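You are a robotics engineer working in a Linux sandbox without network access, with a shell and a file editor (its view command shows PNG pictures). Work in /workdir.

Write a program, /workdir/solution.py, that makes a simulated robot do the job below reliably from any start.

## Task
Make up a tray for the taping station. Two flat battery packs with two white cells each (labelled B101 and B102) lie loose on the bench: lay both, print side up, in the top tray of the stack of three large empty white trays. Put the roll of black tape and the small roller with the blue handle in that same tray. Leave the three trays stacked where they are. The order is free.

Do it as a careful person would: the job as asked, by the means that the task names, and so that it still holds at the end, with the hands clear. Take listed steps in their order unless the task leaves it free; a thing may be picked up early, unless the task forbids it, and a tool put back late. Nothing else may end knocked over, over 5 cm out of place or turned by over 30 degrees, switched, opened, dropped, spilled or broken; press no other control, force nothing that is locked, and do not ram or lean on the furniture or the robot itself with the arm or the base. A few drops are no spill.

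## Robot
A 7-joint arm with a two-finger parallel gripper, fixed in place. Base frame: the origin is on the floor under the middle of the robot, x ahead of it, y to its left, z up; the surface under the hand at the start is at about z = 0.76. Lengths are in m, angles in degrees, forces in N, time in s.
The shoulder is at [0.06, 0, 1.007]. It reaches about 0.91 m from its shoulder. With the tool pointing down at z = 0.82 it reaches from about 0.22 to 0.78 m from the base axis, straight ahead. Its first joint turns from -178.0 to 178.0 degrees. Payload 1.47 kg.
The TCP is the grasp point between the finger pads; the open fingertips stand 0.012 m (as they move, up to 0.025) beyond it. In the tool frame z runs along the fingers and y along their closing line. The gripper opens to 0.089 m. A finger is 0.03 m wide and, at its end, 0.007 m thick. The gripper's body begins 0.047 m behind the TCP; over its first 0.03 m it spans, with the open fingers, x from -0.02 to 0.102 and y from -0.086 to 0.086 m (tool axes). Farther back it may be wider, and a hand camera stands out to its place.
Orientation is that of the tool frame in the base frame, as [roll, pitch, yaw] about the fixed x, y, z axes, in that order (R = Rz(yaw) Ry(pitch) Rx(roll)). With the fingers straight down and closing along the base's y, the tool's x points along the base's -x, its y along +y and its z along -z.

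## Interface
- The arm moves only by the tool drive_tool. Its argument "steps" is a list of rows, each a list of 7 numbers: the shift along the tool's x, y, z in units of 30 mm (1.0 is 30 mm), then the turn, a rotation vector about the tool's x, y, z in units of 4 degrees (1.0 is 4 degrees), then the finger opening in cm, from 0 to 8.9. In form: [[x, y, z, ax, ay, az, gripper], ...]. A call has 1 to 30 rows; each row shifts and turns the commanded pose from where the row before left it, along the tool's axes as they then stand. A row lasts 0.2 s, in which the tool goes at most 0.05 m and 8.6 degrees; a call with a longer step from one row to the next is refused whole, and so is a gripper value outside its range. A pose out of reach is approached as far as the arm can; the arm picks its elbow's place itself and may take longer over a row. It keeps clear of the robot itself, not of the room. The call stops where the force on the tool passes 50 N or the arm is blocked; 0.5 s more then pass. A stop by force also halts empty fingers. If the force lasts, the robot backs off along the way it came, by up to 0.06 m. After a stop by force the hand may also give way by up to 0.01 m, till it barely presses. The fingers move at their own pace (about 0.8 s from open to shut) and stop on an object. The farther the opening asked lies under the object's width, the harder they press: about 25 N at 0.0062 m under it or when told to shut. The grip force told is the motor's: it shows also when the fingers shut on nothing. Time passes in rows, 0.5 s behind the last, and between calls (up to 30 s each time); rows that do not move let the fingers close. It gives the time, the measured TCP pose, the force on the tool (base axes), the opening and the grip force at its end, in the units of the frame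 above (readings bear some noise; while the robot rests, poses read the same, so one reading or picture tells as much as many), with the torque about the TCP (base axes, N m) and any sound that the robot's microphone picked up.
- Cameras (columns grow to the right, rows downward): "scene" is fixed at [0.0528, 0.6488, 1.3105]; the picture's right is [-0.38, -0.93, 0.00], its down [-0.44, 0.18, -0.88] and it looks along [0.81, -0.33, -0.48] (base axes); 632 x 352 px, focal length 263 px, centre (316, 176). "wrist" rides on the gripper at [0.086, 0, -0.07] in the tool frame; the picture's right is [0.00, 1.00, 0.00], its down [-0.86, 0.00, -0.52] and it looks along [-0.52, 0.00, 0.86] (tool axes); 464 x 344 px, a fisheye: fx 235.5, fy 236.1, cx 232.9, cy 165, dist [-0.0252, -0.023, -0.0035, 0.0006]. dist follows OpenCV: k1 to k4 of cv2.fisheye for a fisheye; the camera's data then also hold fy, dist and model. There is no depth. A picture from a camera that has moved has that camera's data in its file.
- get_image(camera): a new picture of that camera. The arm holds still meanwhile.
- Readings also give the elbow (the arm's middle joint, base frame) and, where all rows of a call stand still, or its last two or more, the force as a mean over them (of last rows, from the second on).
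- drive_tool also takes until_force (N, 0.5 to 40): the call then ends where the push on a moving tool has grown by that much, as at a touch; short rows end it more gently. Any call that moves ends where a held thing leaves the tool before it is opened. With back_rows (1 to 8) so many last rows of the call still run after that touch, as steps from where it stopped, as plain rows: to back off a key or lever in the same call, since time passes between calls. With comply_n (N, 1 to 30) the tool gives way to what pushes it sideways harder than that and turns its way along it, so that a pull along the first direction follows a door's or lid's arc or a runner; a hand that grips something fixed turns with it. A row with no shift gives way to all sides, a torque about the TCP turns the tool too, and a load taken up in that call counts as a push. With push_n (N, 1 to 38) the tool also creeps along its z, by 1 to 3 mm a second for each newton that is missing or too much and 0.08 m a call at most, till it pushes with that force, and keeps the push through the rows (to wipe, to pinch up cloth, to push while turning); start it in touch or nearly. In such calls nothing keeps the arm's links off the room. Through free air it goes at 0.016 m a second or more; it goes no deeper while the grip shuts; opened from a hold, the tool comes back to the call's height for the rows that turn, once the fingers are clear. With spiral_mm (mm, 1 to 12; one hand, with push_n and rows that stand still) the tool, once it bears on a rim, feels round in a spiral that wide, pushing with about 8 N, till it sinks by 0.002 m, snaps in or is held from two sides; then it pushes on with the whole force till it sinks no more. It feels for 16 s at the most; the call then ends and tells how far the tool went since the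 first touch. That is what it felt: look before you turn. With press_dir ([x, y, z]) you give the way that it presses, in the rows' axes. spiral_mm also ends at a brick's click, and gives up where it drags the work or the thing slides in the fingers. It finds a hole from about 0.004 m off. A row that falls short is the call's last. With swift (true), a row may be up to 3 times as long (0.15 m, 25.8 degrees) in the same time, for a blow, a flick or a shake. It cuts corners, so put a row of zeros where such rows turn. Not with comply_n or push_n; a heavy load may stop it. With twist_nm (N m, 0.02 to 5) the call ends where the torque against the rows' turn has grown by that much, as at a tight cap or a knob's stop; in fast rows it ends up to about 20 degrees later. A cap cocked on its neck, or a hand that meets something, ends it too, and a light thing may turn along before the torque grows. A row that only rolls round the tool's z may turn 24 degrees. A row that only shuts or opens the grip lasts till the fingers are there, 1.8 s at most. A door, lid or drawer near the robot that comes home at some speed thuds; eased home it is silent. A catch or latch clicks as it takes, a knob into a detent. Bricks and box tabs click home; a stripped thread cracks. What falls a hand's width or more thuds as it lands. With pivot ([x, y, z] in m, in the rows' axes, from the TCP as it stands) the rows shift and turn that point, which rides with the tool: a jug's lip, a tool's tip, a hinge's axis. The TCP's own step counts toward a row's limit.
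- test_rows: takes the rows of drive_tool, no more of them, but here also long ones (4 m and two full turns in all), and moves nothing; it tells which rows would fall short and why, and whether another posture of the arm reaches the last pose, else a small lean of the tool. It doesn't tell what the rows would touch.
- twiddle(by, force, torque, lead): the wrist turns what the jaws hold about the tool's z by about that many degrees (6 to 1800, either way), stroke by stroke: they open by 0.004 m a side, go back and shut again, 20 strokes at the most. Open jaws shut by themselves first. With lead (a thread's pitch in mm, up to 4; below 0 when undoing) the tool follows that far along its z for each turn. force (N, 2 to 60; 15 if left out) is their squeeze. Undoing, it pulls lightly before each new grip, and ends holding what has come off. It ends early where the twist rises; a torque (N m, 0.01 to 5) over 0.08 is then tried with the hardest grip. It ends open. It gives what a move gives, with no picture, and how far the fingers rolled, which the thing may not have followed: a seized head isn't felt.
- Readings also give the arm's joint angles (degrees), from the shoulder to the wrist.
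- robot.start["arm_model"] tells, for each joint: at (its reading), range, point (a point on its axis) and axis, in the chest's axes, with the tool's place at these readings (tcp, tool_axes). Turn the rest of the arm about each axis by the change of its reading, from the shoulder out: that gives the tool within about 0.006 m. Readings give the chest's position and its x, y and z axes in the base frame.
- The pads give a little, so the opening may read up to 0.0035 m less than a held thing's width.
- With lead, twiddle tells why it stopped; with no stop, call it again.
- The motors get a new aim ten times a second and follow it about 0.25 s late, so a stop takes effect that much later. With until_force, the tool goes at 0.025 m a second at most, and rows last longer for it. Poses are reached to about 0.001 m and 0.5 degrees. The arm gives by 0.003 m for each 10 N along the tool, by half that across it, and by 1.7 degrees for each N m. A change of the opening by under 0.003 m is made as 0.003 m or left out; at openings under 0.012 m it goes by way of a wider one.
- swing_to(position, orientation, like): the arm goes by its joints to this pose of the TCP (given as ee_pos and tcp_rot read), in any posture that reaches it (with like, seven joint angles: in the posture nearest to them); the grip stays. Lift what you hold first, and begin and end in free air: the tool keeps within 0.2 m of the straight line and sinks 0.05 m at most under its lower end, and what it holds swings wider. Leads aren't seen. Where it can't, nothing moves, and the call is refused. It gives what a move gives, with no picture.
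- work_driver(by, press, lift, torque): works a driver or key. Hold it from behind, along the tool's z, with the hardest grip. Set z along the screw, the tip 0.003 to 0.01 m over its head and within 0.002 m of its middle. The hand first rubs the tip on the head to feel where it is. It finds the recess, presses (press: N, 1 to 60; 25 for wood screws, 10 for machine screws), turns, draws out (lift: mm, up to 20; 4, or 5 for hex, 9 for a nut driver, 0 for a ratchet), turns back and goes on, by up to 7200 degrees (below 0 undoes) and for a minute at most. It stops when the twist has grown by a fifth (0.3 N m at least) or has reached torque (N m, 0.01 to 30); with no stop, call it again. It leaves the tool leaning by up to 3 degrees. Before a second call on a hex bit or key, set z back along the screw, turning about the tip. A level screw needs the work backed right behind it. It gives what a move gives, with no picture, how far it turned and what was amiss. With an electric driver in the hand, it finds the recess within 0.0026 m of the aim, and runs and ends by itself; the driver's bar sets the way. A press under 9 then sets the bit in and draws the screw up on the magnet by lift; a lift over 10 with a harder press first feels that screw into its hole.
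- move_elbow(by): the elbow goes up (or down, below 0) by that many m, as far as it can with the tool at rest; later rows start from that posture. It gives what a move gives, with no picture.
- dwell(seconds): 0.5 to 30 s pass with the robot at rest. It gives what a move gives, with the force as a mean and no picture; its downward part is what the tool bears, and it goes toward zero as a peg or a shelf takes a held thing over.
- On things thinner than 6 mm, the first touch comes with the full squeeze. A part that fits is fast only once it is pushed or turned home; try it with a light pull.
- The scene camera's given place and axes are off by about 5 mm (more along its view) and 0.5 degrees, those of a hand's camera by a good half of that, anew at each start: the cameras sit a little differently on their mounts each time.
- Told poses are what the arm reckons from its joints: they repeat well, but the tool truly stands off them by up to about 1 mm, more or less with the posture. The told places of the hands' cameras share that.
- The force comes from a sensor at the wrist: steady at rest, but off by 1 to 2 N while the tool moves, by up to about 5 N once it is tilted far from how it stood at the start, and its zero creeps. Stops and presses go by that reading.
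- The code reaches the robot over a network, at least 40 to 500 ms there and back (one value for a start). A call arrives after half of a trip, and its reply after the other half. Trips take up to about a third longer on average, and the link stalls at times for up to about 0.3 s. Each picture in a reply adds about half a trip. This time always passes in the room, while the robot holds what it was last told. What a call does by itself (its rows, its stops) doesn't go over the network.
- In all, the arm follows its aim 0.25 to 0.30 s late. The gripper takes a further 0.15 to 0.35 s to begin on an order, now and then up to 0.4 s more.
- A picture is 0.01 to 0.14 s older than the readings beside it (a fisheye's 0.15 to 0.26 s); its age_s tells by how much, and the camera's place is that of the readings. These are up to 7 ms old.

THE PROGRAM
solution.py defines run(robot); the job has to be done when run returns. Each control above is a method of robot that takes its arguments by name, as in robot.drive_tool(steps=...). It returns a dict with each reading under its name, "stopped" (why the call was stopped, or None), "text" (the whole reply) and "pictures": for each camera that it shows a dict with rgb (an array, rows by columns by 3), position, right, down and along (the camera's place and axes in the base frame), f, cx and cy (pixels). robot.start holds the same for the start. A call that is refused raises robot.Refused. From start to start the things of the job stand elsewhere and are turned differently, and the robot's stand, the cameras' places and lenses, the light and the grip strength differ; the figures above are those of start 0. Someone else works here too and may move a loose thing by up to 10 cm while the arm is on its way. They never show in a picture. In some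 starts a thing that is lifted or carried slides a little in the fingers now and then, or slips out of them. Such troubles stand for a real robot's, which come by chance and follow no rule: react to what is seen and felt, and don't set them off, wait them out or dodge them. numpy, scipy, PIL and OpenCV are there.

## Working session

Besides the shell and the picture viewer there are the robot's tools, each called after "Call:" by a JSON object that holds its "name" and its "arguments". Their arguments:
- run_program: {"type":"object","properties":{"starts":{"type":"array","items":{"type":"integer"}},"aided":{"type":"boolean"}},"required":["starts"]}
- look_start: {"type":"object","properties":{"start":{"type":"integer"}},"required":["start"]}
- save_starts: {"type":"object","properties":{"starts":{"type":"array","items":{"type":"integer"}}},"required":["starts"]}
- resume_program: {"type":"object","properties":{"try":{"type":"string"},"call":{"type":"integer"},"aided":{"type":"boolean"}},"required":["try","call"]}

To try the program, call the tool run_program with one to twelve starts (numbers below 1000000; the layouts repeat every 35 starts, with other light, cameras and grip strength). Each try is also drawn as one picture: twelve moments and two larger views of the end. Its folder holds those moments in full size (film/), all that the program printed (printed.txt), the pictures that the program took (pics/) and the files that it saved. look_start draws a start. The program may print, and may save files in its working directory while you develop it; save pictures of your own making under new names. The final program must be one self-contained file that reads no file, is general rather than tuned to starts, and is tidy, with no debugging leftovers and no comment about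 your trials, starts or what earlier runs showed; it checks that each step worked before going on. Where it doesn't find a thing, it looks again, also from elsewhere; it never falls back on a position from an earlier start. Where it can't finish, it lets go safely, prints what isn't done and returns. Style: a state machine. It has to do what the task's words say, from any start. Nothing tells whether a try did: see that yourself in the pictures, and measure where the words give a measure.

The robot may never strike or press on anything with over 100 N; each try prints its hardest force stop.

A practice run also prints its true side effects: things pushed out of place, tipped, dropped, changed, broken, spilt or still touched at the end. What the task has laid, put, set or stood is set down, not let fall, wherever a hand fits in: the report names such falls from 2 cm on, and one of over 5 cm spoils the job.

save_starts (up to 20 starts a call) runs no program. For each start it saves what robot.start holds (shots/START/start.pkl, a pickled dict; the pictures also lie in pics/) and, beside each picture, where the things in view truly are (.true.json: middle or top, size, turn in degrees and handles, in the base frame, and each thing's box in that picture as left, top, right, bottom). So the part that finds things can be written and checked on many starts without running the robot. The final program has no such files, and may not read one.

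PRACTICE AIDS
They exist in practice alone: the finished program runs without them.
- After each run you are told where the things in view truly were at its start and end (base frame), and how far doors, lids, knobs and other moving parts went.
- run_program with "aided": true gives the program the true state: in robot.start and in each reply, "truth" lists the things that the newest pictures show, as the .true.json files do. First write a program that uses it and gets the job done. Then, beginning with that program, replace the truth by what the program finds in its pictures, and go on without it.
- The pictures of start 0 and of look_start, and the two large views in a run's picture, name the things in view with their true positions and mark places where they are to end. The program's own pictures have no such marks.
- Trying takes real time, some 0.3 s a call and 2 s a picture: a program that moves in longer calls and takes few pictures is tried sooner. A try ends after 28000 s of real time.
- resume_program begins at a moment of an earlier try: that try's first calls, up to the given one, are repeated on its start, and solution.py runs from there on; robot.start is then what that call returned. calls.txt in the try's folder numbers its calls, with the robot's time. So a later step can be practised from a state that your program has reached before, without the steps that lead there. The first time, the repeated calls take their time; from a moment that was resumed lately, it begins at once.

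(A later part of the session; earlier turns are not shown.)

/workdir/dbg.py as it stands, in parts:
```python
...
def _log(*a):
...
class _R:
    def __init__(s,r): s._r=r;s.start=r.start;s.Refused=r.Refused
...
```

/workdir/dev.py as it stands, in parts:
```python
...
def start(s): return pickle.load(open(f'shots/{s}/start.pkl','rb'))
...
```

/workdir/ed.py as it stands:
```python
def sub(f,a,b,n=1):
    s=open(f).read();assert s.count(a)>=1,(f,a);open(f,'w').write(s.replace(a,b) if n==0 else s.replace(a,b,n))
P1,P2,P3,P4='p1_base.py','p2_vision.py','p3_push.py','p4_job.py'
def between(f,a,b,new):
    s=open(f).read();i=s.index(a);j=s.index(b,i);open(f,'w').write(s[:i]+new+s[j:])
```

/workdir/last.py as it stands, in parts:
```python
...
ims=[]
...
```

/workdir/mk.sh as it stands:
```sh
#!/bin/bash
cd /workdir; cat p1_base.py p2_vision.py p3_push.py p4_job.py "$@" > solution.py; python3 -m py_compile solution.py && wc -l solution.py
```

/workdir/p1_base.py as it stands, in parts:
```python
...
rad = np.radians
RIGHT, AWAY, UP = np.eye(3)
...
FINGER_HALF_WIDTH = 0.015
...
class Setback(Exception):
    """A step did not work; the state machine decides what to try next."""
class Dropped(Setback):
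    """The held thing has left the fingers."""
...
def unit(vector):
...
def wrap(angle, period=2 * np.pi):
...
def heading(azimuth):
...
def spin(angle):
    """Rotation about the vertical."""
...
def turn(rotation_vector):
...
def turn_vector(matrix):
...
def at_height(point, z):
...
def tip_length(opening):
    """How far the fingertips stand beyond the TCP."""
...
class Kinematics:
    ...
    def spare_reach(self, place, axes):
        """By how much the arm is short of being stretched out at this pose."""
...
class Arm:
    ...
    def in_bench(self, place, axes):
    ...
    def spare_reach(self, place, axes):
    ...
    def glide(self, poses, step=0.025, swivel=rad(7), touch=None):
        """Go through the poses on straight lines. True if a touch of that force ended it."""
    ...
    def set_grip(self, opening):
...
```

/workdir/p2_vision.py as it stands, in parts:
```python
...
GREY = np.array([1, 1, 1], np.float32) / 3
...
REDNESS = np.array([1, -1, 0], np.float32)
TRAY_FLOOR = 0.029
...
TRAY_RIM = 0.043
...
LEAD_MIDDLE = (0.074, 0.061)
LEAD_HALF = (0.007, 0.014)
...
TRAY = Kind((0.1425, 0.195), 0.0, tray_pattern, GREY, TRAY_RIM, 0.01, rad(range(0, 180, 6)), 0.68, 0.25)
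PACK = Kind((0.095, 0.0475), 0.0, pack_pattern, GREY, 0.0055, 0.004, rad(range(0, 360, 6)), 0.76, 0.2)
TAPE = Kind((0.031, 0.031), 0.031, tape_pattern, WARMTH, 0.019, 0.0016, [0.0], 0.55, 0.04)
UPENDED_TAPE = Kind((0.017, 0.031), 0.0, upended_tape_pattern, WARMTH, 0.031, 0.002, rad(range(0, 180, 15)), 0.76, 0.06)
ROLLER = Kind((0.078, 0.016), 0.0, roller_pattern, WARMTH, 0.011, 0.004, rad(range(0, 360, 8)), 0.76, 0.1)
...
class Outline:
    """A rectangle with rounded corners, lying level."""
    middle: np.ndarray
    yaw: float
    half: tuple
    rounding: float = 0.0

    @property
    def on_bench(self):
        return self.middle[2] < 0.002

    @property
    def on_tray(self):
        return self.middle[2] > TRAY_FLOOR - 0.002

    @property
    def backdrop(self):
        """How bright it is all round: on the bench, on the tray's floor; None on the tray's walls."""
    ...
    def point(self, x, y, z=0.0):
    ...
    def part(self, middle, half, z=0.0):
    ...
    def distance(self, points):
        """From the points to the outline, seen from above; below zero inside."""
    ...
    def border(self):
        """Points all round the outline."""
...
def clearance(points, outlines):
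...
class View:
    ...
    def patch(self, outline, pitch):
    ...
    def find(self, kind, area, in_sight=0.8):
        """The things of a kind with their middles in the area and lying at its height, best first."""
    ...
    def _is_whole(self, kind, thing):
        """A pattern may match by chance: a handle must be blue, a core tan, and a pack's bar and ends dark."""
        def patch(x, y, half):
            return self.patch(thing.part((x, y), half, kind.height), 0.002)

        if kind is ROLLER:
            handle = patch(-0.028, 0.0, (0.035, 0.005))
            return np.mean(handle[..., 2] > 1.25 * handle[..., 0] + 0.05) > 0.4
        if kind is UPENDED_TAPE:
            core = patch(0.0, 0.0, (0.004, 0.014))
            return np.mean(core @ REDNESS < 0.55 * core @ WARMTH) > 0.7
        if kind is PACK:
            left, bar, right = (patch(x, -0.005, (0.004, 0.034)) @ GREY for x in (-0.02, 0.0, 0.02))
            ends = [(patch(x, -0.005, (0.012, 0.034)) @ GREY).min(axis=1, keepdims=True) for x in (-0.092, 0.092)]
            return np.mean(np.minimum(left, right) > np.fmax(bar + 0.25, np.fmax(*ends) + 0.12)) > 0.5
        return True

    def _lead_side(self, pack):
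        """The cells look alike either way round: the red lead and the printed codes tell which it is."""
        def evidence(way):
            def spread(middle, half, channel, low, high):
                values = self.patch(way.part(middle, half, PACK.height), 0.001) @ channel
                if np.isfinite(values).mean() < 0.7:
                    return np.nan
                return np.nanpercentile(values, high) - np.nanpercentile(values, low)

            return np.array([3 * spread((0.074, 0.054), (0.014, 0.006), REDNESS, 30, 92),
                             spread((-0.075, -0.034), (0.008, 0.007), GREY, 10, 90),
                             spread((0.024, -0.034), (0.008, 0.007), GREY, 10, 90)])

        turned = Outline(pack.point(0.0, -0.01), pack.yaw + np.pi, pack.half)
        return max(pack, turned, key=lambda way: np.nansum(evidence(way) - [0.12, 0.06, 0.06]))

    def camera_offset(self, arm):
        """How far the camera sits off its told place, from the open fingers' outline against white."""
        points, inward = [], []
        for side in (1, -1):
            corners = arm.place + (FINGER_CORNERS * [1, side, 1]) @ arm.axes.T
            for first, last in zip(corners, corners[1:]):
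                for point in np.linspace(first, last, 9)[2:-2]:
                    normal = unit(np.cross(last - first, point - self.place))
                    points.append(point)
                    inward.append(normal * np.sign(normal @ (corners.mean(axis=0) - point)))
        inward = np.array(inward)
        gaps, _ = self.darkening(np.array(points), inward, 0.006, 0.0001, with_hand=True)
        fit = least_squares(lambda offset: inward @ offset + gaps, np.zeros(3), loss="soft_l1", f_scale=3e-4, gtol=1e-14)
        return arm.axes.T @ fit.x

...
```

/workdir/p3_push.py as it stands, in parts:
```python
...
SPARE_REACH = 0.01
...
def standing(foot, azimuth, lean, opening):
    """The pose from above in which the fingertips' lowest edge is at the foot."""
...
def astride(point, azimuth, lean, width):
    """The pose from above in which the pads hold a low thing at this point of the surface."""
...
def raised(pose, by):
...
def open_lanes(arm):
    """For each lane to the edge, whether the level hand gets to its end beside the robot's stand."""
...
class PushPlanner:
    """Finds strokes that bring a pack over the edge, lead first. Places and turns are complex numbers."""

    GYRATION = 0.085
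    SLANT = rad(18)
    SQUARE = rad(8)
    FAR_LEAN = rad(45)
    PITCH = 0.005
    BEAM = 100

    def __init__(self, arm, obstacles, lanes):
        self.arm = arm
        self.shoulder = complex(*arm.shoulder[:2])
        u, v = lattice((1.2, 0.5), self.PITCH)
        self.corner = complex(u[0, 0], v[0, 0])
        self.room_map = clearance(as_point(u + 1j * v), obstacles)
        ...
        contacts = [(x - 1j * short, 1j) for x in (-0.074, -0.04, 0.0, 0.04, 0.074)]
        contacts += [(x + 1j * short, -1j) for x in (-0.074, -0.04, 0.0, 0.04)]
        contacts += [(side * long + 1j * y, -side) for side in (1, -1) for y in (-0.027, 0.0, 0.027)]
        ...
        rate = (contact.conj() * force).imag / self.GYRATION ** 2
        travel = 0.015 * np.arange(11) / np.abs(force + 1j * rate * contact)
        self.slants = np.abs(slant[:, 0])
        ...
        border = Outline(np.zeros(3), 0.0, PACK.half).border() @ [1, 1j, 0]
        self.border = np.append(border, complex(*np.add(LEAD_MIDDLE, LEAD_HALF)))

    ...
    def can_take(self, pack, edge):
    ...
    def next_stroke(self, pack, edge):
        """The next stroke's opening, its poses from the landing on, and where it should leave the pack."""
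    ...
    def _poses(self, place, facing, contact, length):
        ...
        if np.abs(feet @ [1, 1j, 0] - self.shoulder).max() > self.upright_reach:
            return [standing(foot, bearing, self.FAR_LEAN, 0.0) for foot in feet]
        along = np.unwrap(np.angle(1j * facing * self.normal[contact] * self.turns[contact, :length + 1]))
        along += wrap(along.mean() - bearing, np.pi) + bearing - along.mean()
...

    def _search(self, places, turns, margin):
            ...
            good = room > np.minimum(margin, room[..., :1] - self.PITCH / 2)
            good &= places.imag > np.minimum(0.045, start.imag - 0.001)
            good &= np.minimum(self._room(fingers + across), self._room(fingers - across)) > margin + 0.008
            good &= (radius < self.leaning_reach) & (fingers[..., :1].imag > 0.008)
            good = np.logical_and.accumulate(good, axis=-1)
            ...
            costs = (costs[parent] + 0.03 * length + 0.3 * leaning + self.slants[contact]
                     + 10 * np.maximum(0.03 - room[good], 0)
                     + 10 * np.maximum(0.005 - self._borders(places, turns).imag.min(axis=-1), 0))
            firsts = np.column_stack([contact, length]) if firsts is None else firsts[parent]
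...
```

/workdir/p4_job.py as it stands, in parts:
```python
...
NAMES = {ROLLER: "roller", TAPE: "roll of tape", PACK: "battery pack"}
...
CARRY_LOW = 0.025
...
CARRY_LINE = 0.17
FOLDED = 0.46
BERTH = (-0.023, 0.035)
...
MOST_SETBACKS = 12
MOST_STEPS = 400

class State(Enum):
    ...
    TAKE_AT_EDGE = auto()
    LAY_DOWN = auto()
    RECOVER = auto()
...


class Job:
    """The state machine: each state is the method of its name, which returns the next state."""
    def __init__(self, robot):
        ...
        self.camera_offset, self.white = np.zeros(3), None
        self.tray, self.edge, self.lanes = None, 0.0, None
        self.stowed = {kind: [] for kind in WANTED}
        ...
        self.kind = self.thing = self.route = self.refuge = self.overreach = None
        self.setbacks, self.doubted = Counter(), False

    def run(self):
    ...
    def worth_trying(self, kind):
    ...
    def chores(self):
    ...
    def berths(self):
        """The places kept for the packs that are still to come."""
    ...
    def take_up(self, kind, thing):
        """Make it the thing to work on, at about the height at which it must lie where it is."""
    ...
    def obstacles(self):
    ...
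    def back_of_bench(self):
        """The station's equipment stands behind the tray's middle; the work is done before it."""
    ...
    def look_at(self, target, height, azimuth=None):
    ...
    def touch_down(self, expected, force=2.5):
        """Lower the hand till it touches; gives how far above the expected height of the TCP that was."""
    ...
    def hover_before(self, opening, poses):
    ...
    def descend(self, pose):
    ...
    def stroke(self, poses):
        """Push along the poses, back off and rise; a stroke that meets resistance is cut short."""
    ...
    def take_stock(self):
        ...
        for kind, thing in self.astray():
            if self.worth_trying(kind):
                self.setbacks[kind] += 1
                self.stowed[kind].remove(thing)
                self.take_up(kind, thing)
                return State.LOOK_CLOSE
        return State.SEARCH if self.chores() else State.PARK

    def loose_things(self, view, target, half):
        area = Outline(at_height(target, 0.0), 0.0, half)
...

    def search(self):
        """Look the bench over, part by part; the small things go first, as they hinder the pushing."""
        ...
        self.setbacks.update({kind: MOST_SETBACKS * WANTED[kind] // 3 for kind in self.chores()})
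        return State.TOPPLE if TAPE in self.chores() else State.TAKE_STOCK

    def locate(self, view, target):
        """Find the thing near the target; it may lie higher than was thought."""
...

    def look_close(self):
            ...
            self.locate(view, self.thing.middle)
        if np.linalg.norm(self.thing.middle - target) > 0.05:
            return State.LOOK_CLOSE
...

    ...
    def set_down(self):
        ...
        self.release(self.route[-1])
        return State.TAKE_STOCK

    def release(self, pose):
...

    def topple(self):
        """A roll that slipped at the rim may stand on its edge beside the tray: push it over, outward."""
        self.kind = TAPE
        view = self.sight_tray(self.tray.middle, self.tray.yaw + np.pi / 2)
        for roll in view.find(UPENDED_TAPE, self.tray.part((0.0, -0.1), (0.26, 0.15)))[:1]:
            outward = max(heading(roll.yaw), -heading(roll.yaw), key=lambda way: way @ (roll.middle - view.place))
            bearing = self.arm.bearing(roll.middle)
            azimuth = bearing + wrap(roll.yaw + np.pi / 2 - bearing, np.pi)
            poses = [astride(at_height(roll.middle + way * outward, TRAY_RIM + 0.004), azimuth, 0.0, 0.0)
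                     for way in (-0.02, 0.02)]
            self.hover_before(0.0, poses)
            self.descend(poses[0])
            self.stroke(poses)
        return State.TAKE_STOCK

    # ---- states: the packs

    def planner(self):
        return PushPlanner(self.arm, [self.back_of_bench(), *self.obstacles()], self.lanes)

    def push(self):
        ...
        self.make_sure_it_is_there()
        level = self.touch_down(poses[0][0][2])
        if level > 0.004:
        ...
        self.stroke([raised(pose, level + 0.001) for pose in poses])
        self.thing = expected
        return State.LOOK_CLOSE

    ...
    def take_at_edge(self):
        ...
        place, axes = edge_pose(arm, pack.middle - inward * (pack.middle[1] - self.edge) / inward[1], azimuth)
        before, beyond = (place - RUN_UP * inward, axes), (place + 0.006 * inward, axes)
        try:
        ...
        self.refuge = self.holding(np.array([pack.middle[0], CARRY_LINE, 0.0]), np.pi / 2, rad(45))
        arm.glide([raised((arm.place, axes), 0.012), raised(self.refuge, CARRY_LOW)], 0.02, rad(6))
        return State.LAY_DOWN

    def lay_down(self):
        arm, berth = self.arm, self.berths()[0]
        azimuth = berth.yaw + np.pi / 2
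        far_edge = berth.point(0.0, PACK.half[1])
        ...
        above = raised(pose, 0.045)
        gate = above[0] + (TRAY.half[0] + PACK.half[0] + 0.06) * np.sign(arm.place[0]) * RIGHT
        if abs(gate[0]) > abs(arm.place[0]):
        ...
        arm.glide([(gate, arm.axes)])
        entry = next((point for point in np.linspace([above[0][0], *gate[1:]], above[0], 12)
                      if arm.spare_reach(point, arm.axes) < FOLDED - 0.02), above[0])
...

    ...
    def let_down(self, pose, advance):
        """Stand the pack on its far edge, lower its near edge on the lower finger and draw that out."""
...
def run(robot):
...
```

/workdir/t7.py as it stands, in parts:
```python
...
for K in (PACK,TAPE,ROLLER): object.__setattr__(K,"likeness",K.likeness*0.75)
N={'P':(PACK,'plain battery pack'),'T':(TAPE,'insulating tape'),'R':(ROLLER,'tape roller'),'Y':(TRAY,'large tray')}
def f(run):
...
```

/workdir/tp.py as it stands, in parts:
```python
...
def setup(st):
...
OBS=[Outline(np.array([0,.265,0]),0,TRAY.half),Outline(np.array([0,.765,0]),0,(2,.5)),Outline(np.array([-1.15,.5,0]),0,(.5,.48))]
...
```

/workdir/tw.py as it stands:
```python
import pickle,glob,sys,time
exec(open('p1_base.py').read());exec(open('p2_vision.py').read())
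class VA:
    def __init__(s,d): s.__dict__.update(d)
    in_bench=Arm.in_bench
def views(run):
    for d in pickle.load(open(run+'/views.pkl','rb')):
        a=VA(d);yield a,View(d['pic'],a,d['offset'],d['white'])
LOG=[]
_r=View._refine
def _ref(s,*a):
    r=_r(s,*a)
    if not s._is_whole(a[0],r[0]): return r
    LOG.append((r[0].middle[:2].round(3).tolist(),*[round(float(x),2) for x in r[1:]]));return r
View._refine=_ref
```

```bash
cd /workdir && cat > ps.py <<'EOF'
import re,glob,numpy as np,pickle
R=[]
for f in sorted(glob.glob('runs/02[1-9]*/log.txt')+glob.glob('runs/0[3-9]*/log.txt')):
    seen=st=want=None
    for l in open(f):
        m=re.search(r'  seen \((-?\d+),(-?\d+),(-?\d+)d\)$',l)
        if 'SETBACK' in l or 'TAKE_STOCK' in l or ' stop ' in l: st=want=None
        if m:
            s=np.array(list(map(float,m.groups())))
            if st and want is not None: R.append((f[5:-8],seen,st,want,lean,s))
            seen=s;st=want=None
        m=re.search(r'stroke (\d+) (\d+)',l)
        if m: st=tuple(map(int,m.groups()))
        m=re.search(r'want \((-?\d+),(-?\d+),(-?\d+)d\) lean (\d+)',l)
        if m: want=np.array(list(map(float,m.groups()[:3])));lean=int(m[4])
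pickle.dump(R,open('ps.pkl','wb'))
C=[f'-y x{x}' for x in(-74,-40,0,40,74)]+[f'+y x{x}' for x in(-74,-40,0,40)]+[f'{s}x y{y}' for s in '+-' for y in(-27,0,27)]
w=lambda a:(a+180)%360-180
for lean in(0,45):
    E=sorted([(np.hypot(*(s-wt)[:2]),f,C[st[0]//3],[0,18,-18][st[0]%3],st[1],int(w(wt[2]-a[2])),int(w(s[2]-a[2])),(s-wt)[:2]) for f,a,st,wt,l,s in R if l==lean],key=lambda e:-e[0])
    print('lean',lean,len(E),'median',np.median([e[0] for e in E]),'rel90',np.percentile([e[0]/e[4]/15 for e in E],[50,90,100]))
    for sl in(0,18): print('  slant',sl,np.percentile([e[0]/e[4]/15 for e in E if abs(e[3])==sl],[50,90,100]))
    for e in E[:9]: print('  ',round(e[0]),*e[1:])
EOF
python3 ps.py
```

```text
lean 0 105 median 5.0990195135927845 rel90 [0.06098214 0.17476173 0.20275875]
  slant 0 [0.04444444 0.07429515 0.1490712 ]
  slant 18 [0.160677   0.18856181 0.20275875]
   28 023_start5 -y x40 -18 10 45 45 [28. -1.]
   26 023_start13 -y x-40 18 10 -45 -43 [-26.  -4.]
   25 024_start27 -x y-27 18 9 -4 -4 [ 0. 25.]
   24 021_start1 +y x-74 -18 10 51 42 [-10.  22.]
   24 024_start24 +y x-40 -18 8 36 35 [-24.   1.]
   23 024_start24 +y x-74 -18 10 51 41 [ 2. 23.]
   23 022_start1 -y x40 -18 9 40 39 [21. -9.]
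   22 023_start10 -x y-27 -18 10 42 23 [  6. -21.]
   21 022_start29 +y x-74 -18 9 45 37 [-14.  16.]
lean 45 103 median 10.0 rel90 [0.09843215 0.32709803 0.63167424]
  slant 0 [0.07071068 0.17010358 0.4055175 ]
  slant 18 [0.13765954 0.6194489  0.63167424]
   93 023_start16 +y x40 18 10 -44 -2 [71. 60.]
   89 024_start24 +y x40 18 10 -44 -3 [72. 52.]
   85 023_start16 +y x40 18 9 -40 -2 [66. 54.]
   84 023_start16 +y x40 18 9 -40 -3 [68. 50.]
   75 024_start24 +y x40 18 8 -36 -3 [47. 59.]
   75 022_start0 +y x40 18 10 -45 -10 [75.  7.]
   74 024_start24 +y x40 18 8 -36 -3 [50. 55.]
   64 024_start24 +y x40 18 7 -31 -2 [45. 46.]
   63 024_start24 +y x40 18 7 -31 -3 [42. 47.]
```

```bash
cd /workdir && cat >> ps.py <<'EOF'
print()
for f,a,st,wt,l,s in R:
    if l==45 and np.hypot(*(s-wt)[:2])/st[1]/15>0.22: print(f,a,C[st[0]//3],[0,18,-18][st[0]%3],st[1],'want',wt,'got',s)
EOF
python3 ps.py | tail -n +25
```

```text
021_start11 [460.  56. -99.] +y x0 0 5 want [386.  68. -99.] got [391.  38. -70.]
021_start11 [391.  38. -70.] -y x-40 18 8 want [ 469.   67. -106.] got [ 452.   40. -113.]
021_start9 [451. 127.  65.] -y x40 18 10 want [316. 113.  91.] got [317. 160.  74.]
022_start0 [483. 130. -76.] +y x40 18 10 want [ 380.  113. -121.] got [455. 120. -86.]
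022_start0 [-496.  156.  154.] +x y27 0 7 want [-409.  131.  174.] got [-415.  156. -177.]
023_start16 [460. 138. -45.] +y x40 18 10 want [382.  69. -89.] got [453. 129. -47.]
023_start16 [454. 130. -48.] +y x40 18 9 want [382.  69. -88.] got [448. 123. -50.]
023_start16 [449. 125. -50.] +y x40 18 9 want [375.  67. -90.] got [443. 117. -53.]
023_start20 [ 467.  109. -162.] -y x-40 -18 4 want [ 462.   54. -172.] got [ 478.   58. -170.]
024_start21 [506.  66.  93.] -y x0 -18 10 want [362.  83. 110.] got [395.  46. 131.]
024_start24 [344. 168. -38.] +y x40 18 8 want [293. 101. -74.] got [340. 160. -41.]
024_start24 [341. 161. -40.] +y x40 18 8 want [286.  97. -76.] got [336. 152. -43.]
024_start24 [336. 153. -43.] +y x40 18 7 want [287.  97. -74.] got [329. 144. -46.]
024_start24 [330. 144. -46.] +y x40 18 7 want [279.  91. -77.] got [324. 137. -48.]
024_start24 [325. 138. -48.] +y x40 18 10 want [243.  74. -92.] got [315. 126. -51.]
```

```bash
cd /workdir && cat > e9.py <<'EOF'
from ed import *
sub(P3,'SLANT = rad(18)','SLANT = rad(10)')
sub(P3,'''            return [standing(foot, bearing, self.FAR_LEAN, 0.0) for foot in feet]
''','''            # A leaning face tends to ride up on the pack: lean least to pull and most to push away.
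            outward = unit(feet[1] - feet[0]) @ heading(bearing)
            for lean in rad([10, 20, 30, 37, 45] if outward < -0.3 else [45] if outward < 0.6 else [52]):
                poses = [standing(foot, bearing, lean, 0.0) for foot in feet]
                if min(self.arm.spare_reach(*pose) for pose in poses) > SPARE_REACH:
                    break
            return poses
''')
sub(P3,'good &= places.imag > np.minimum(0.045, start.imag - 0.001)','good &= places.imag - self.SCATTER * self.LENGTHS > np.minimum(0.03, start.imag - 0.005)')
sub(P3,'good &= (radius < self.leaning_reach) & (fingers[..., :1].imag > 0.008)','good &= radius < self.leaning_reach')
sub(P3,'travel = 0.015 * np.arange(11) /','travel = self.LENGTHS /')
sub(P3,'    SQUARE = rad(8)\n','    LENGTHS = 0.015 * np.arange(11)\n    SCATTER = 0.25\n    SQUARE = rad(8)\n')
sub(P3,'''                     + 10 * np.maximum(0.03 - room[good], 0)
''','''                     + 0.3 * (fingers[parent, contact, 0].imag < 0.015) + 10 * np.maximum(0.03 - room[good], 0)
''')
between(P4,'        level = self.touch_down(poses','        self.thing = expected','''        place, axes = poses[0]
        if (place + axes @ [-FINGER_HALF_WIDTH, 0.0, tip_length(opening)])[1] > self.edge + 0.008:
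            level = self.touch_down(place[2])
            if level > 0.004:
                raise Setback("the fingers came down on something")
            self.level = level
        else:
            self.descend(raised(poses[0], self.level + 0.001))
        self.stroke([raised(pose, self.level + 0.001) for pose in poses])
''')
sub(P4,'self.tray, self.edge, self.lanes = None, 0.0, None','self.tray = self.lanes = None\n        self.edge = self.level = 0.0')
EOF
python3 e9.py; cat > tq.py <<'EOF'
from tp import *
from multiprocessing import Pool
def sim(P,a,pack,rng):
    s=''
    for n in range(20):
        if P.can_take(pack,0): return s
        try: op,poses,after=P.next_stroke(pack,0)
        except Setback: return s+f' FAIL{pack.middle[:2].round(3)} {np.degrees(wrap(pack.yaw)):.0f}'
        lean=np.degrees(np.arccos(min(1,-poses[0][1][2,2])));s+='R' if op else str(int(round(lean)/10))
        L=np.linalg.norm(poses[-1][0]-poses[0][0])*(0.15 if op else 1)
        pack=Outline(after.middle+np.array([*rng.normal(0,0.07*L,2),0]),after.yaw+rng.normal(0,0.6*L),PACK.half)
    return s+f' LONG{pack.middle[:2].round(3)} {np.degrees(wrap(pack.yaw)):.0f}'
def f(st):
    a,T=setup(st);P=PushPlanner(a,OBS,open_lanes(a));rng=np.random.default_rng(st+int(sys.argv[1]));out=[]
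    for pack in T[PACK]:
        out.append(('own',st,pack.middle[:2].round(3),round(np.degrees(pack.yaw)),sim(P,a,pack,rng)))
        for k in range(3):
            while 1:
                q=Outline(pack.middle+rng.uniform(0.04,0.1)*heading(rng.uniform(0,7)),pack.yaw+rng.uniform(-.7,.7),PACK.half) if k<2 else Outline(np.array([np.sign(pack.middle[0])*rng.uniform(.2,.3),rng.uniform(.05,.2),0]),np.pi+rng.normal(0,.4),PACK.half)
                if clearance(q.border(),OBS).min()>0.002 and q.middle[1]>0.03: break
            out.append(('moved' if k<2 else 'fell',st,q.middle[:2].round(3),round(np.degrees(wrap(q.yaw))),sim(P,a,q,rng)))
    return out
R=sum(Pool(8).map(f,range(35)),[])
for k in('own','moved','fell'):
    X=[r for r in R if r[0]==k];print(k,len(X),np.bincount([len(r[4].split()[0]) if r[4].split() else 0 for r in X if ' ' not in r[4]]))
    for r in X:
        if ' ' in r[4] or len(r[4])>11: print('  ',*r)
EOF
time OMP_NUM_THREADS=1 python3 tq.py 0
```

```text
own 70 [ 0  3 11 11 17 10 13  4  0  1]
moved 140 [ 0  2 22 22 30 28 18  7  1  1  0  0  1]
   moved 10 [0.604 0.058] 164  FAIL[0.604 0.058] 164
   moved 14 [0.489 0.132] 74 34344440533R
   moved 20 [0.549 0.067] -168  FAIL[0.549 0.067] -168
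   moved 21 [0.573 0.128] 75  FAIL[0.573 0.128] 75
   moved 21 [0.565 0.131] 113  FAIL[0.565 0.131] 113
   moved 23 [0.5   0.152] -128 4 FAIL[0.552 0.112] -102
   moved 31 [0.563 0.127] -117  FAIL[0.563 0.127] -117
   moved 31 [0.581 0.105] -132  FAIL[0.581 0.105] -132
   moved 32 [0.577 0.146] -76  FAIL[0.577 0.146] -76
fell 70 [ 0  1 15 36 14  2  1  0  1]
real	0m57.769s
user	1m45.475s
sys	0m5.139s
```

```bash
cd /workdir && for s in 23 24 26 27 31; do echo == $s; grep -A14 "FORCED.*pack" runs/024_start$s/log.txt | grep "FORCED\|true\|NUDGE\|SEARCH\|stroke" | sed 's/tray([^)]*)//; s/roller([^)]*)//' | cut -c1-150; done; grep -h -A9 SHALLOW runs/024*/log.txt | cut -c1-160| head -30; python3 last.py 'runs/024*'
```

```text
== 23
[101 183s]   FORCED at [-0.0177, 0.1034, 0.1436] battery pack
[106 191s]   true  pack(-20,93,-179d z42 t13) tape(-234,157,61d z9 t0) 
[108 193s]   true pack(-20,93,-179d z42 t13)
[108 193s] NUDGE
[108 193s]   stroke 21 3
[116 212s]   true  pack(-23,136,175d z32 t0) tape(-234,157,61d z9 t0) 
[116 212s] SEARCH
[290 505s]   FORCED at [-0.0259, 0.1066, 0.1401] battery pack
[295 513s]   true pack(-15,128,-179d z40 t4)  pack(-21,145,170d z32 t0) tape(-160,185,67d z30 t52) 
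[297 515s]   true pack(-15,128,-179d z40 t4) pack(-21,145,170d z32 t0)
[297 515s] NUDGE
[297 515s]   stroke 21 3
[305 535s]   true pack(-17,134,177d z37 t0)  pack(-21,145,170d z32 t0) tape(-160,185,67d z30 t52) 
[305 535s] SEARCH
== 24
[165 326s]   FORCED at [0.0189, 0.1039, 0.1424] battery pack
[170 334s]   true  pack(16,135,-180d z32 t0) 
[170 334s] SEARCH
[177 343s]   true tape(-286,89,-61d z9 t0)
[182 354s]   FORCED at [-0.1571, 0.1422, 0.0927] roll of tape
[317 564s]   FORCED at [-0.1729, 0.1058, 0.141] battery pack
[322 573s]   true pack(-198,210,-145d z30 t15)  pack(16,135,-180d z32 t0) tape(-159,139,-81d z29 t51) 
[322 573s] SEARCH
[331 584s]   true pack(-198,210,-145d z30 t15)
[331 584s] NUDGE
[331 584s]   stroke 39 5
[339 605s]   true pack(-239,187,-150d z24 t13)  pack(16,135,-180d z32 t0) tape(-159,139,-81d z29 t50) 
== 26
[81 143s]   FORCED at [-0.0221, 0.2837, 0.1421] battery pack
[86 150s]   true  pack(-25,310,179d z37 t6) 
[86 150s] SEARCH
[93 159s]   true tape(-284,75,118d z9 t0)
[98 171s]   FORCED at [-0.0638, 0.3098, 0.0975] roll of tape
[179 320s]   FORCED at [-0.2722, 0.1064, 0.1396] battery pack
[184 328s]   true pack(-277,190,-177d z3 t180)  pack(-31,311,-180d z36 t6) tape(76,117,105d z38 t0) 
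[184 328s] SEARCH
[188 333s]   true pack(-277,190,-177d z3 t180)
[188 333s]   stroke 41 3
== 27
[112 217s]   FORCED at [0.0899, 0.1043, 0.1417] battery pack
[117 225s]   true  pack(83,126,-175d z46 t0) tape(-229,40,-24d z9 t0) 
[119 227s]   true pack(83,126,-175d z46 t0)
[119 227s] NUDGE
[119 227s]   stroke 44 5
[127 247s]   true  pack(23,143,177d z32 t0) tape(-229,40,-24d z9 t0) 
[127 247s] SEARCH
[260 441s]   FORCED at [-0.2084, 0.105, 0.1415] battery pack
[265 450s]   true pack(-201,134,-156d z39 t23)  pack(23,143,177d z32 t0) tape(-162,104,-44d z30 t51) 
[265 450s] SEARCH
[287 480s]   true pack(-201,134,-156d z39 t23)  pack(23,143,177d z32 t0) tape(-162,104,-44d z30 t51) 
[287 480s] SEARCH
[309 513s]   true pack(-201,134,-156d z39 t23)
== 31
[116 210s]   FORCED at [-0.0229, 0.2471, 0.1419] battery pack
[121 217s]   true  pack(-29,257,-180d z41 t0) tape(-250,166,-126d z9 t0) 
[123 219s]   true  pack(-29,257,-180d z41 t0)
[123 219s] NUDGE
[123 219s]   stroke 7 5
[131 239s]   true  pack(-28,194,170d z36 t4) tape(-250,166,-126d z9 t0) 
[131 239s] SEARCH
[323 568s]   FORCED at [-0.022, 0.2855, 0.1411] battery pack
[327 574s]   true pack(-21,296,178d z39 t7)  pack(-28,194,170d z36 t5) tape(-160,169,-116d z30 t53) 
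[329 576s]   true pack(-21,296,178d z39 t7)
[329 576s] NUDGE
[329 576s]   stroke 21 2
[337 594s]   true pack(-26,349,-162d z32 t0)  pack(-28,193,170d z36 t5) tape(-160,169,-116d z30 t53) 
[406 712s]   SHALLOW 0.0214
[407 714s]   opening 0.0057 [-0.4043, -0.0531, 0.0028] [74.0, 44.0, -1.0, 135.0, -106.0, 89.0, 89.0]
[408 717s] LAY_DOWN
[417 731s]   early 0.0228
[423 745s] TAKE_STOCK
[426 749s]   seen (-1,263,0d) roller(101,355,-89d) battery pack(-23,395,180d) battery pack(22,146,177d)
[426 749s] PARK
```

View /workdir/v/a.png

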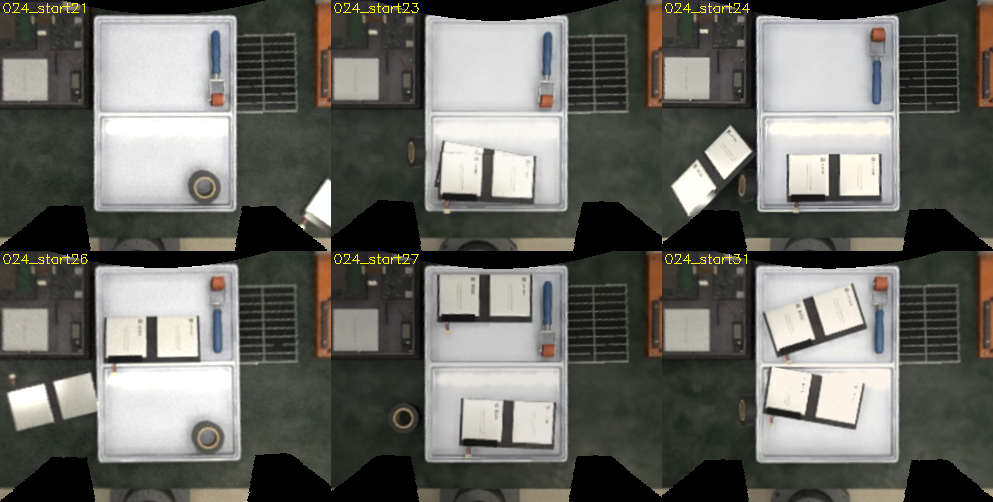

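```bash
cd /workdir && cat > sl.py <<'EOF'
import re,glob,sys
from collections import Counter
N=Counter()
for f in sorted(sum([glob.glob(g+'/log.txt') for g in sys.argv[1:]],[])):
    L=open(f).read().split('\n');st=None
    for i,l in enumerate(L):
        m=re.match(r'\[\d+ (\d+)s\] ([A-Z_]+)$',l)
        if m: st=m[2];N[st]+=1
        if 'SETBACK' in l and ('slipped' in l or 'left the tool' in l) and st!='RECOVER':
            nxt=next((x for x in L[i:] if '  true' in x),'');N['slip'+st]+=1
            print(f[5:-8],st,l[l.rindex('['):],re.sub(r'tray\([^)]*\)','',nxt[nxt.find('true')+4:])[:130])
print({k:v for k,v in N.items() if 'DOWN' in k or 'slip' in k})
EOF
python3 sl.py 'runs/01[6-9]*' 'runs/02*'
```

```text
021_start11 SET_DOWN [0.2841, 0.1653, 0.0843]   tape(-214,193,71d z9 t0)
021_start2 SET_DOWN [0.2092, 0.1134, 0.0967]  
021_start2 SET_DOWN [0.1012, 0.1743, 0.0961]   roller(137,152,-90d z52 t0)
021_start2 LAY_DOWN [-0.3218, 0.0956, 0.1394]   pack(-21,397,-180d z32 t0) tape(72,118,-6d z38 t0) roller(137,152,-90d z52 t0)
021_start9 LAY_DOWN [-0.4264, 0.0944, 0.1148]   pack(-22,399,-180d z32 t0) tape(-40,308,82d z38 t0) roller(101,168,-90d z38 t0)
023_start12 LAY_DOWN [0.4315, 0.102, 0.1128]   tape(-245,194,112d z9 t0) roller(99,354,-90d z38 t0)
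023_start12 SET_DOWN [0.0182, 0.3069, 0.0926]   pack(-22,393,180d z32 t0) tape(-23,247,108d z45 t13) roller(99,354,-90d z38 t0)
023_start15 SET_DOWN [0.2365, 0.152, 0.1022]   tape(-209,208,48d z9 t0) roller(269,146,-77d z9 t0)
023_start20 SET_DOWN [0.1492, 0.1421, 0.1024]   tape(-206,212,84d z9 t0) roller(244,128,-53d z12 t177)
023_start20 SET_DOWN [0.1542, 0.1513, 0.1022]   tape(-206,212,84d z9 t0) roller(210,133,-58d z12 t177)
023_start5 SET_DOWN [-0.1743, 0.1255, 0.0927]   pack(-24,396,180d z32 t0) tape(-224,98,11d z9 t0) roller(101,354,90d z38 t0)
023_start5 LAY_DOWN [-0.3829, 0.1041, 0.1189]   pack(-24,396,180d z32 t0) tape(-45,309,-15d z38 t0) roller(101,354,90d z38 t0)
024_start23 SET_DOWN [0.1168, 0.1661, 0.1013]   tape(-234,157,61d z9 t0) roller(179,164,-161d z30 t21)
{'SET_DOWN': 56, 'LAY_DOWN': 59, 'slipSET_DOWN': 9, 'slipLAY_DOWN': 4}
```

```bash
cd /workdir && cat > te4.py <<'EOF'
from tw import *
from multiprocessing import Pool
cv2.setNumThreads(1)
def ink(v,p):
    g=np.concatenate([v.patch(p.part((x,-0.005),(0.033,0.033),PACK.height),0.001)@GREY for x in(-0.0497,0.0497)],axis=1)
    g=np.nan_to_num(g,nan=np.nanmax(g));d=cv2.morphologyEx(g,cv2.MORPH_BLACKHAT,np.ones((15,1)))
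    return float(np.percentile(d,97))
def f(run):
    out=[]
    for a,v in views(run):
        if a.tray is None or a.opening<0.085 or v.place[2]<0.22 or not a.truth: continue
        stock=abs(v.place[0])<0.08 and v.place[2]>0.38
        if not stock and v.place[2]>0.3: continue
        for t in a.truth:
            if t['name']!='plain battery pack': continue
            p,R=a.in_bench(np.array(t['centre']),spin(rad(t['yaw'])))
            if (abs(p[0])>0.1 if stock else a.thing is None or np.linalg.norm((p-a.thing[0])[:2])>0.06): continue
            F=v.find(PACK,Outline(at_height(p,TRAY_FLOOR if stock else 0),0,(0.02,0.02)),0.7)
            if F: out.append((stock,t['tilt']>90,round(ink(v,F[0]),3),run[5:],a.n))
    return out
R=sum(Pool(8).map(f,glob.glob('runs/02[1-4]*')),[])
for s in(0,1):
    print(s,'up',sorted([r[2:] for r in R if r[:2]==(s,0)])[:8],len(R));print('  down',sorted([r[2:] for r in R if r[:2]==(s,1)])[-5:])
EOF
OMP_NUM_THREADS=1 python3 te4.py; awk '/\[184 /,/\[230 /' runs/024_start26/log.txt | cut -c1-170 | head -30
```

```text
0 up [(0.009, '023_start15', 74), (0.009, '023_start15', 105), (0.01, '021_start18', 52), (0.01, '023_start16', 102), (0.011, '024_start31', 57), (0.012, '021_start3', 30), (0.013, '023_start15', 190), (0.015, '023_start15', 84)] 682
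  down [(0.047, '024_start26', 232), (0.047, '024_start26', 244), (0.05, '024_start26', 248), (0.06, '024_start26', 198), (0.069, '024_start26', 188)]
1 up [(0.004, '023_start7', 185), (0.005, '021_start18', 220), (0.007, '023_start13', 265), (0.007, '023_start15', 229), (0.008, '023_start16', 236), (0.009, '024_start31', 121), (0.011, '021_start3', 202), (0.014, '023_start20', 295)] 682
  down []
[184 328s]   seen (0,263,-0d) roller(98,354,89d) roll of tape(75,119,0d) battery pack(-32,313,180d)
[184 328s]   true pack(-277,190,-177d z3 t180) tray(-0,263,0d z34 t0) pack(-31,311,-180d z36 t6) tape(76,117,105d z38 t0) roller(99,353,90d z38 t0)
[184 328s] SEARCH
[186 331s]   loose (-278,179,-178d) clutter (-280,348,90d)[0.04 0.05] (-818,138,4d)[0.15 0.12]
[188 333s]   seen (-277,190,3d)
[188 333s]   true pack(-277,190,-177d z3 t180)
[188 333s]   stroke 41 3
[193 344s]   early 0.0001
[195 350s]   want (-239,182,11d) lean 0 open 0.0
[198 354s]   seen (-243,189,10d)
[198 354s]   true pack(-244,190,-169d z3 t180)
[198 354s]   stroke 38 1
[203 365s]   early -0.0
[205 369s]   want (-234,189,15d) lean 0 open 0.0
[208 372s]   SETBACK the battery pack is not in sight [15.0, 6.0, -2.0, 128.0, 0.0, 26.0, 0.0] [-0.2205, 0.1334, 0.1448]
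[208 372s] RECOVER
[208 372s] TAKE_STOCK
[210 376s]   seen (6,263,1d) roller(102,356,90d) roll of tape(82,121,1d) battery pack(-27,313,-179d)
[210 376s]   true pack(-240,192,-166d z3 t180) tray(5,264,1d z34 t0) pack(-27,312,-179d z36 t6) tape(83,120,106d z38 t0) roller(102,355,91d z38 t0)
[212 379s]   SETBACK the battery pack is not in sight [13.0, 3.0, -1.0, 127.0, 0.0, 29.0, -0.0] [-0.2051, 0.1316, 0.1663]
[212 379s] RECOVER
[212 379s] TAKE_STOCK
[214 381s]   seen (7,263,1d) roller(104,356,89d) roll of tape(83,121,1d) battery pack(-26,313,-180d)
[214 381s]   true pack(-240,192,-166d z3 t180) tray(5,264,1d z34 t0) pack(-27,312,-179d z36 t6) tape(83,120,106d z38 t0) roller(102,355,91d z38 t0)
[216 383s]   SETBACK the battery pack is not in sight [12.0, 5.0, -0.0, 126.0, -1.0, 30.0, 1.0] [-0.2054, 0.1399, 0.1663]
[216 383s] RECOVER
[216 383s] TAKE_STOCK
[218 385s]   seen (8,264,1d) roller(104,358,90d) roll of tape(83,122,2d) battery pack(-26,314,-179d)
[218 385s]   true pack(-240,192,-166d z3 t180) tray(5,264,1d z34 t0) pack(-27,312,-179d z36 t6) tape(83,120,106d z38 t0) roller(102,355,91d z38 t0)
[220 387s]   SETBACK the battery pack is not in sight [11.0, 3.0, 1.0, 128.0, -0.0, 29.0, 0.0] [-0.2037, 0.1324, 0.1663]
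```

```bash
cd /workdir && python3 - <<'EOF'
s=open('te4.py').read()
i=s.index('def ink');j=s.index('def f(')
s=s[:i]+'''def ink(v,p):
    E=[]
    for sg in(1,-1):
        e=[]
        for way in(p,Outline(p.point(0,-0.01),p.yaw+np.pi,p.half)):
            x=v.patch(way.part((sg*0.074,0.054),(0.014,0.006),PACK.height),0.001)@REDNESS
            e.append(np.nanpercentile(x,92)-np.nanpercentile(x,30) if np.isfinite(x).mean()>0.7 else np.nan)
        E.append(e)
    E=np.round(E,3);return (round(float(np.nanmax(E[0])-np.nanmax(E[1])),3),E.tolist())
'''+s[j:].replace('round(ink(v,F[0]),3)','ink(v,F[0])').replace('for s in(0,1)','for s in(0,)').replace('[-5:]','')
open('te5.py','w').write(s)
EOF
OMP_NUM_THREADS=1 python3 te5.py 2>/dev/null
```

```text
0 up [((0.069, [[0.11699999868869781, 0.014999999664723873], [0.013000000268220901, 0.04800000041723251]]), '021_start11', 77), ((0.074, [[0.0989999994635582, 0.00800000037997961], [0.02500000037252903, 0.012000000104308128]]), '021_start33', 210), ((0.081, [[0.11100000143051147, 0.004999999888241291], [0.029999999329447746, 0.004999999888241291]]), '023_start13', 226), ((0.083, [[0.09600000083446503, 0.010999999940395355], [0.013000000268220901, 0.010999999940395355]]), '022_start25', 182), ((0.085, [[0.09700000286102295, 0.006000000052154064], [0.012000000104308128, 0.004999999888241291]]), '021_start18', 188), ((0.087, [[0.09399999678134918, 0.00800000037997961], [0.007000000216066837, 0.007000000216066837]]), '024_start24', 485), ((0.09, [[0.14100000262260437, 0.008999999612569809], [0.050999999046325684, 0.010999999940395355]]), '024_start31', 88), ((0.093, [[0.10199999809265137, 0.00800000037997961], [0.008999999612569809, 0.00800000037997961]]), '021_start3', 41)] 682
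  down [((-0.207, [[0.013000000268220901, 0.013000000268220901], [0.2199999988079071, 0.013000000268220901]]), '024_start26', 240), ((-0.204, [[0.013000000268220901, 0.013000000268220901], [0.21699999272823334, 0.013000000268220901]]), '024_start26', 228), ((-0.191, [[0.014000000432133675, 0.013000000268220901], [0.20499999821186066, 0.013000000268220901]]), '024_start26', 220), ((-0.189, [[0.014000000432133675, 0.012000000104308128], [0.2029999941587448, 0.012000000104308128]]), '024_start26', 188), ((-0.189, [[0.014000000432133675, 0.013000000268220901], [0.2029999941587448, 0.012000000104308128]]), '024_start26', 244), ((-0.188, [[0.012000000104308128, 0.010999999940395355], [0.20000000298023224, 0.013000000268220901]]), '024_start26', 224), ((-0.186, [[0.013000000268220901, 0.012000000104308128], [0.014999999664723873, 0.19900000095367432]]), '024_start26', 252), ((-0.185, [[0.014000000432133675, 0.014000000432133675], [0.19900000095367432, 0.013000000268220901]]), '024_start26', 248), ((-0.184, [[0.014000000432133675, 0.012000000104308128], [0.1979999989271164, 0.012000000104308128]]), '024_start26', 198), ((-0.178, [[0.012000000104308128, 0.013000000268220901], [0.19099999964237213, 0.012000000104308128]]), '024_start26', 208), ((-0.171, [[0.010999999940395355, 0.014000000432133675], [0.012000000104308128, 0.1850000023841858]]), '024_start26', 216), ((-0.169, [[0.014999999664723873, 0.014000000432133675], [0.18400000035762787, 0.014000000432133675]]), '024_start26', 212), ((-0.152, [[0.014999999664723873, 0.014000000432133675], [0.16699999570846558, 0.012000000104308128]]), '024_start26', 236), ((-0.117, [[0.014000000432133675, 0.010999999940395355], [0.13099999725818634, 0.013000000268220901]]), '024_start26', 232)]
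```

```bash
cd /workdir && cat > e9.py <<'EOF'
from ed import *
# --- overturned packs
sub(P2,'''    rounding: float = 0.0

    @property
    def on_bench''','''    rounding: float = 0.0
    overturned: bool = False

    @property
    def on_bench''')
between(P2,'    def _lead_side','    def camera_offset','''    def _spread(self, outline, channel, low, high):
        values = self.patch(outline, 0.001) @ channel
        return np.subtract(*np.nanpercentile(values, [high, low])) if np.isfinite(values).mean() > 0.7 else np.nan

    def _lead_side(self, pack):
        """The cells look alike every way round: the red lead and the printed codes tell which it is."""
        def red(way, x):
            return self._spread(way.part((x, 0.054), (0.014, 0.006), PACK.height), REDNESS, 30, 92)

        def evidence(way):
            codes = [self._spread(way.part((x, -0.034), (0.008, 0.007), PACK.height), GREY, 10, 90) - 0.06
                     for x in (-0.075, 0.024)]
            return np.nansum([3 * (red(way, LEAD_MIDDLE[0]) - 0.04), *codes])

        ways = [pack, Outline(pack.point(0.0, -0.01), pack.yaw + np.pi, pack.half)]
        if all(red(way, LEAD_MIDDLE[0]) < 0.04 for way in ways):
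            for way in ways:
                if red(way, -LEAD_MIDDLE[0]) > 0.08:
                    return replace(way, overturned=True)
        return max(ways, key=evidence)

''')
sub(P2,'''            ends = [(patch(x, -0.005, (0.012, 0.034)) @ GREY).min(axis=1, keepdims=True) for x in (-0.092, 0.092)]
            return np.mean(np.minimum(left, right) > np.fmax(bar + 0.25, np.fmax(*ends) + 0.12)) > 0.5
''','''            least = bar + 0.25
            for x in (-0.092, 0.092) if thing.on_tray else ():
                least = np.fmax(least, (patch(x, -0.005, (0.012, 0.034)) @ GREY).min(axis=1, keepdims=True) + 0.12)
            return np.mean(np.minimum(left, right) > least) > 0.5
''')
sub(P3,'def __init__(self, arm, obstacles, lanes):','def __init__(self, arm, obstacles, lanes, lead_end=1):')
sub(P3,'contacts += [(x + 1j * short, -1j)','contacts += [(lead_end * x + 1j * short, -1j)')
sub(P3,'complex(*np.add(LEAD_MIDDLE, LEAD_HALF))','np.add(LEAD_MIDDLE, LEAD_HALF) @ [lead_end, 1j]')
sub(P4,'''        return PushPlanner(self.arm, [self.back_of_bench(), *self.obstacles()], self.lanes)
''','''        obstacles = [self.back_of_bench(), *self.obstacles()]
        return PushPlanner(self.arm, obstacles, self.lanes, -1 if self.thing.overturned else 1)
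''')
sub(P4,'''        before, beyond = (place''','''        axes = axes @ spin(np.pi * pack.overturned)
        before, beyond = (place''')
between(P4,'        arm.glide([raised((arm.place, axes), 0.012)','        azimuth = berth.yaw','''        return State.TURN_OVER if pack.overturned else State.LAY_DOWN

    def turn_over(self):
        """A pack that has fallen print side down is rolled half round in the hand."""
        arm = self.arm
        arm.glide([(arm.place + 0.13 * UP, arm.axes @ spin(-np.sign(arm.joints[6]) * angle))
                   for angle in rad([0, 90, 180])])
        self.refuge = (self.refuge[0], self.refuge[1] @ spin(np.pi))
        return State.LAY_DOWN

    def lay_down(self):
        """Carry the pack low along the bench, up before the tray and in over the near pocket."""
        arm, berth = self.arm, self.berths()[0]
''')
between(P4,'        gate = above[0] +','        entry = next','''        start, axes = raised(self.refuge, CARRY_LOW)
        gate = np.array([np.clip(start[0], -GATE, GATE), start[1], above[0][2]])
        arm.glide([(arm.place + 0.012 * UP, arm.axes), (start, axes), (at_height(gate, start[2]), axes), (gate, axes)],
                  0.02, rad(6))
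''')
sub(P4,'FOLDED = 0.46','GATE = TRAY.half[0] + PACK.half[0] + 0.05\nFOLDED = 0.46')
sub(P4,'    LAY_DOWN = auto()','    TURN_OVER = auto()\n    LAY_DOWN = auto()')
# --- upended tape
between(P4,'    def topple','    # ---- states: the packs','''    def topple(self):
        """Push the upended roll over, away from the tray."""
        roll = self.thing
        self.setbacks[TAPE] += 1
        outward = max(heading(roll.yaw), -heading(roll.yaw),
                      key=lambda way: self.tray.distance(roll.middle + 0.01 * way))
        bearing = self.arm.bearing(roll.middle)
        azimuth = bearing + wrap(roll.yaw + np.pi / 2 - bearing, np.pi)
        poses = [astride(at_height(roll.middle + way * outward, TRAY_RIM + 0.004), azimuth, 0.0, 0.0)
                 for way in (-0.05, 0.04)]
        self.hover_before(0.0, poses)
        self.descend(poses[0])
        self.stroke(poses)
        return State.TAKE_STOCK

''')
sub(P4,'        return State.TOPPLE if TAPE in self.chores() else State.TAKE_STOCK\n','        return State.TAKE_STOCK\n')
sub(P4,'''                    return State.LOOK_CLOSE
        self.setbacks.update''','''                    return State.LOOK_CLOSE
                if kind is TAPE and self.sees_upended_tape(view, place):
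                    return State.TOPPLE
        self.setbacks.update''')
sub(P4,'    def search(self):','''    def sees_upended_tape(self, view, target):
        """A roll that slipped at the rim may stand on its edge beside the tray."""
        area = Outline(at_height(target, 0.0), 0.0, (0.27, 0.17))
        for roll in view.find(UPENDED_TAPE, area) if self.setbacks[TAPE] else []:
            if 0 < self.tray.distance(roll.middle) < 0.1:
                self.kind, self.thing = TAPE, roll
                return True
        return False

    def search(self):''')
between(P4,'    def locate','        if np.linalg.norm(self.thing.middle - target)','''    def locate(self, view):
        """Find the thing anew, near where it was seen or left; it may lie higher than was thought."""
        for rise in (0.0, 0.01):
            for thing in view.find(self.kind, Outline(self.thing.middle + rise * UP, 0.0, (0.11, 0.11)), in_sight=0.7):
                if clearance(thing.middle, self.stowed[self.kind]) > 0:
                    self.take_up(self.kind, thing)
                    return True
        return False

    def look_close(self):
        target = self.thing.middle
        view = self.look_at(target, 0.24 + target[2])
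        if not self.locate(view):
            if self.kind is TAPE and self.sees_upended_tape(view, target):
                return State.TOPPLE
            raise Setback(f"the {NAMES[self.kind]} is not in sight")
        if self.thing.middle[2] != target[2]:
            self.locate(view)
''')
# --- own budget for putting things right
sub(P4,'''            if self.worth_trying(kind):
                self.setbacks[kind] += 1
''','''            if self.corrections[kind] < MOST_CORRECTIONS:
                self.corrections[kind] += 1
''')
sub(P4,'self.setbacks, self.doubted = Counter(), False','self.setbacks, self.corrections, self.doubted = Counter(), Counter(), False')
sub(P4,'MOST_STEPS = 400','MOST_CORRECTIONS = 8\nMOST_STEPS = 400')
open('slip.py','w').write('''

# ---- DEV ONLY: one forced mishap per try, to practise the recovery
import hashlib as _h
_RNG=None;_MODE=None
def _drop(s):
    a=s.arm;a.least_hold=None;_log('  FORCED at',a.place,NAMES[s.kind]);a.set_grip(0.089 if s.kind is not PACK else 0.012)
    s.robot.dwell(seconds=1.0);a.set_grip(0.089);raise Dropped('forced')
_sd=Job.set_down
def _set_down(s):
    if s.kind not in _MODE: return _sd(s)
    _MODE.remove(s.kind)
    R=s.route[:-1];P=[]
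    for (p,A),(q,B) in zip(R,R[1:]):
        for f in np.linspace(0,1,5,endpoint=False): P.append((p+f*(q-p),A@turn(f*turn_vector(A.T@B))))
    d=[s.tray.distance(p+0.022*A[:,2]) for p,A in P]
    C=[i for i in range(len(P)) if (-0.005<d[i]<0.02 if s.kind is TAPE else -0.03<d[i]<0.03)] or [len(P)//2]
    k=_RNG.choice(C);s.arm.glide(R[:k//5+1]+[P[k]],0.035,rad(8));_drop(s)
Job.set_down=_set_down
_ld=Job.lay_down
def _lay_down(s):
    a=s.arm
    if 'flip' in _MODE and (s.stowed[PACK] or _RNG.random()<0.5):
        _MODE.remove('flip');s.turn_over();a.glide([raised(s.refuge,0.03)]);s.let_down(s.refuge,0.0);_log('  FORCED flip');raise Dropped('forced flip')
    if PACK not in _MODE or not(s.stowed[PACK] or _RNG.random()<0.5): return _ld(s)
    _MODE.remove(PACK)
    def swing(*x,**k):
        a.glide([(np.array([np.sign(a.place[0])*_RNG.uniform(0.08,0.22),a.place[1]+0.02,a.place[2]]),a.axes)]);_drop(s)
    a.swing=swing
    try: return _ld(s)
    finally: del a.swing
Job.lay_down=_lay_down
_run=run
def run(robot):
    global _RNG,_MODE
    _RNG=np.random.default_rng(int(_h.md5(robot.start['pictures']['wrist']['rgb'].tobytes()).hexdigest()[:8],16))
    _MODE=[TAPE,ROLLER,PACK if _RNG.random()<0.7 else 'flip'];_run(robot)
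''')
EOF
python3 e9.py; ./mk.sh dbg.py slip.py
```

```text
1619 solution.py
```

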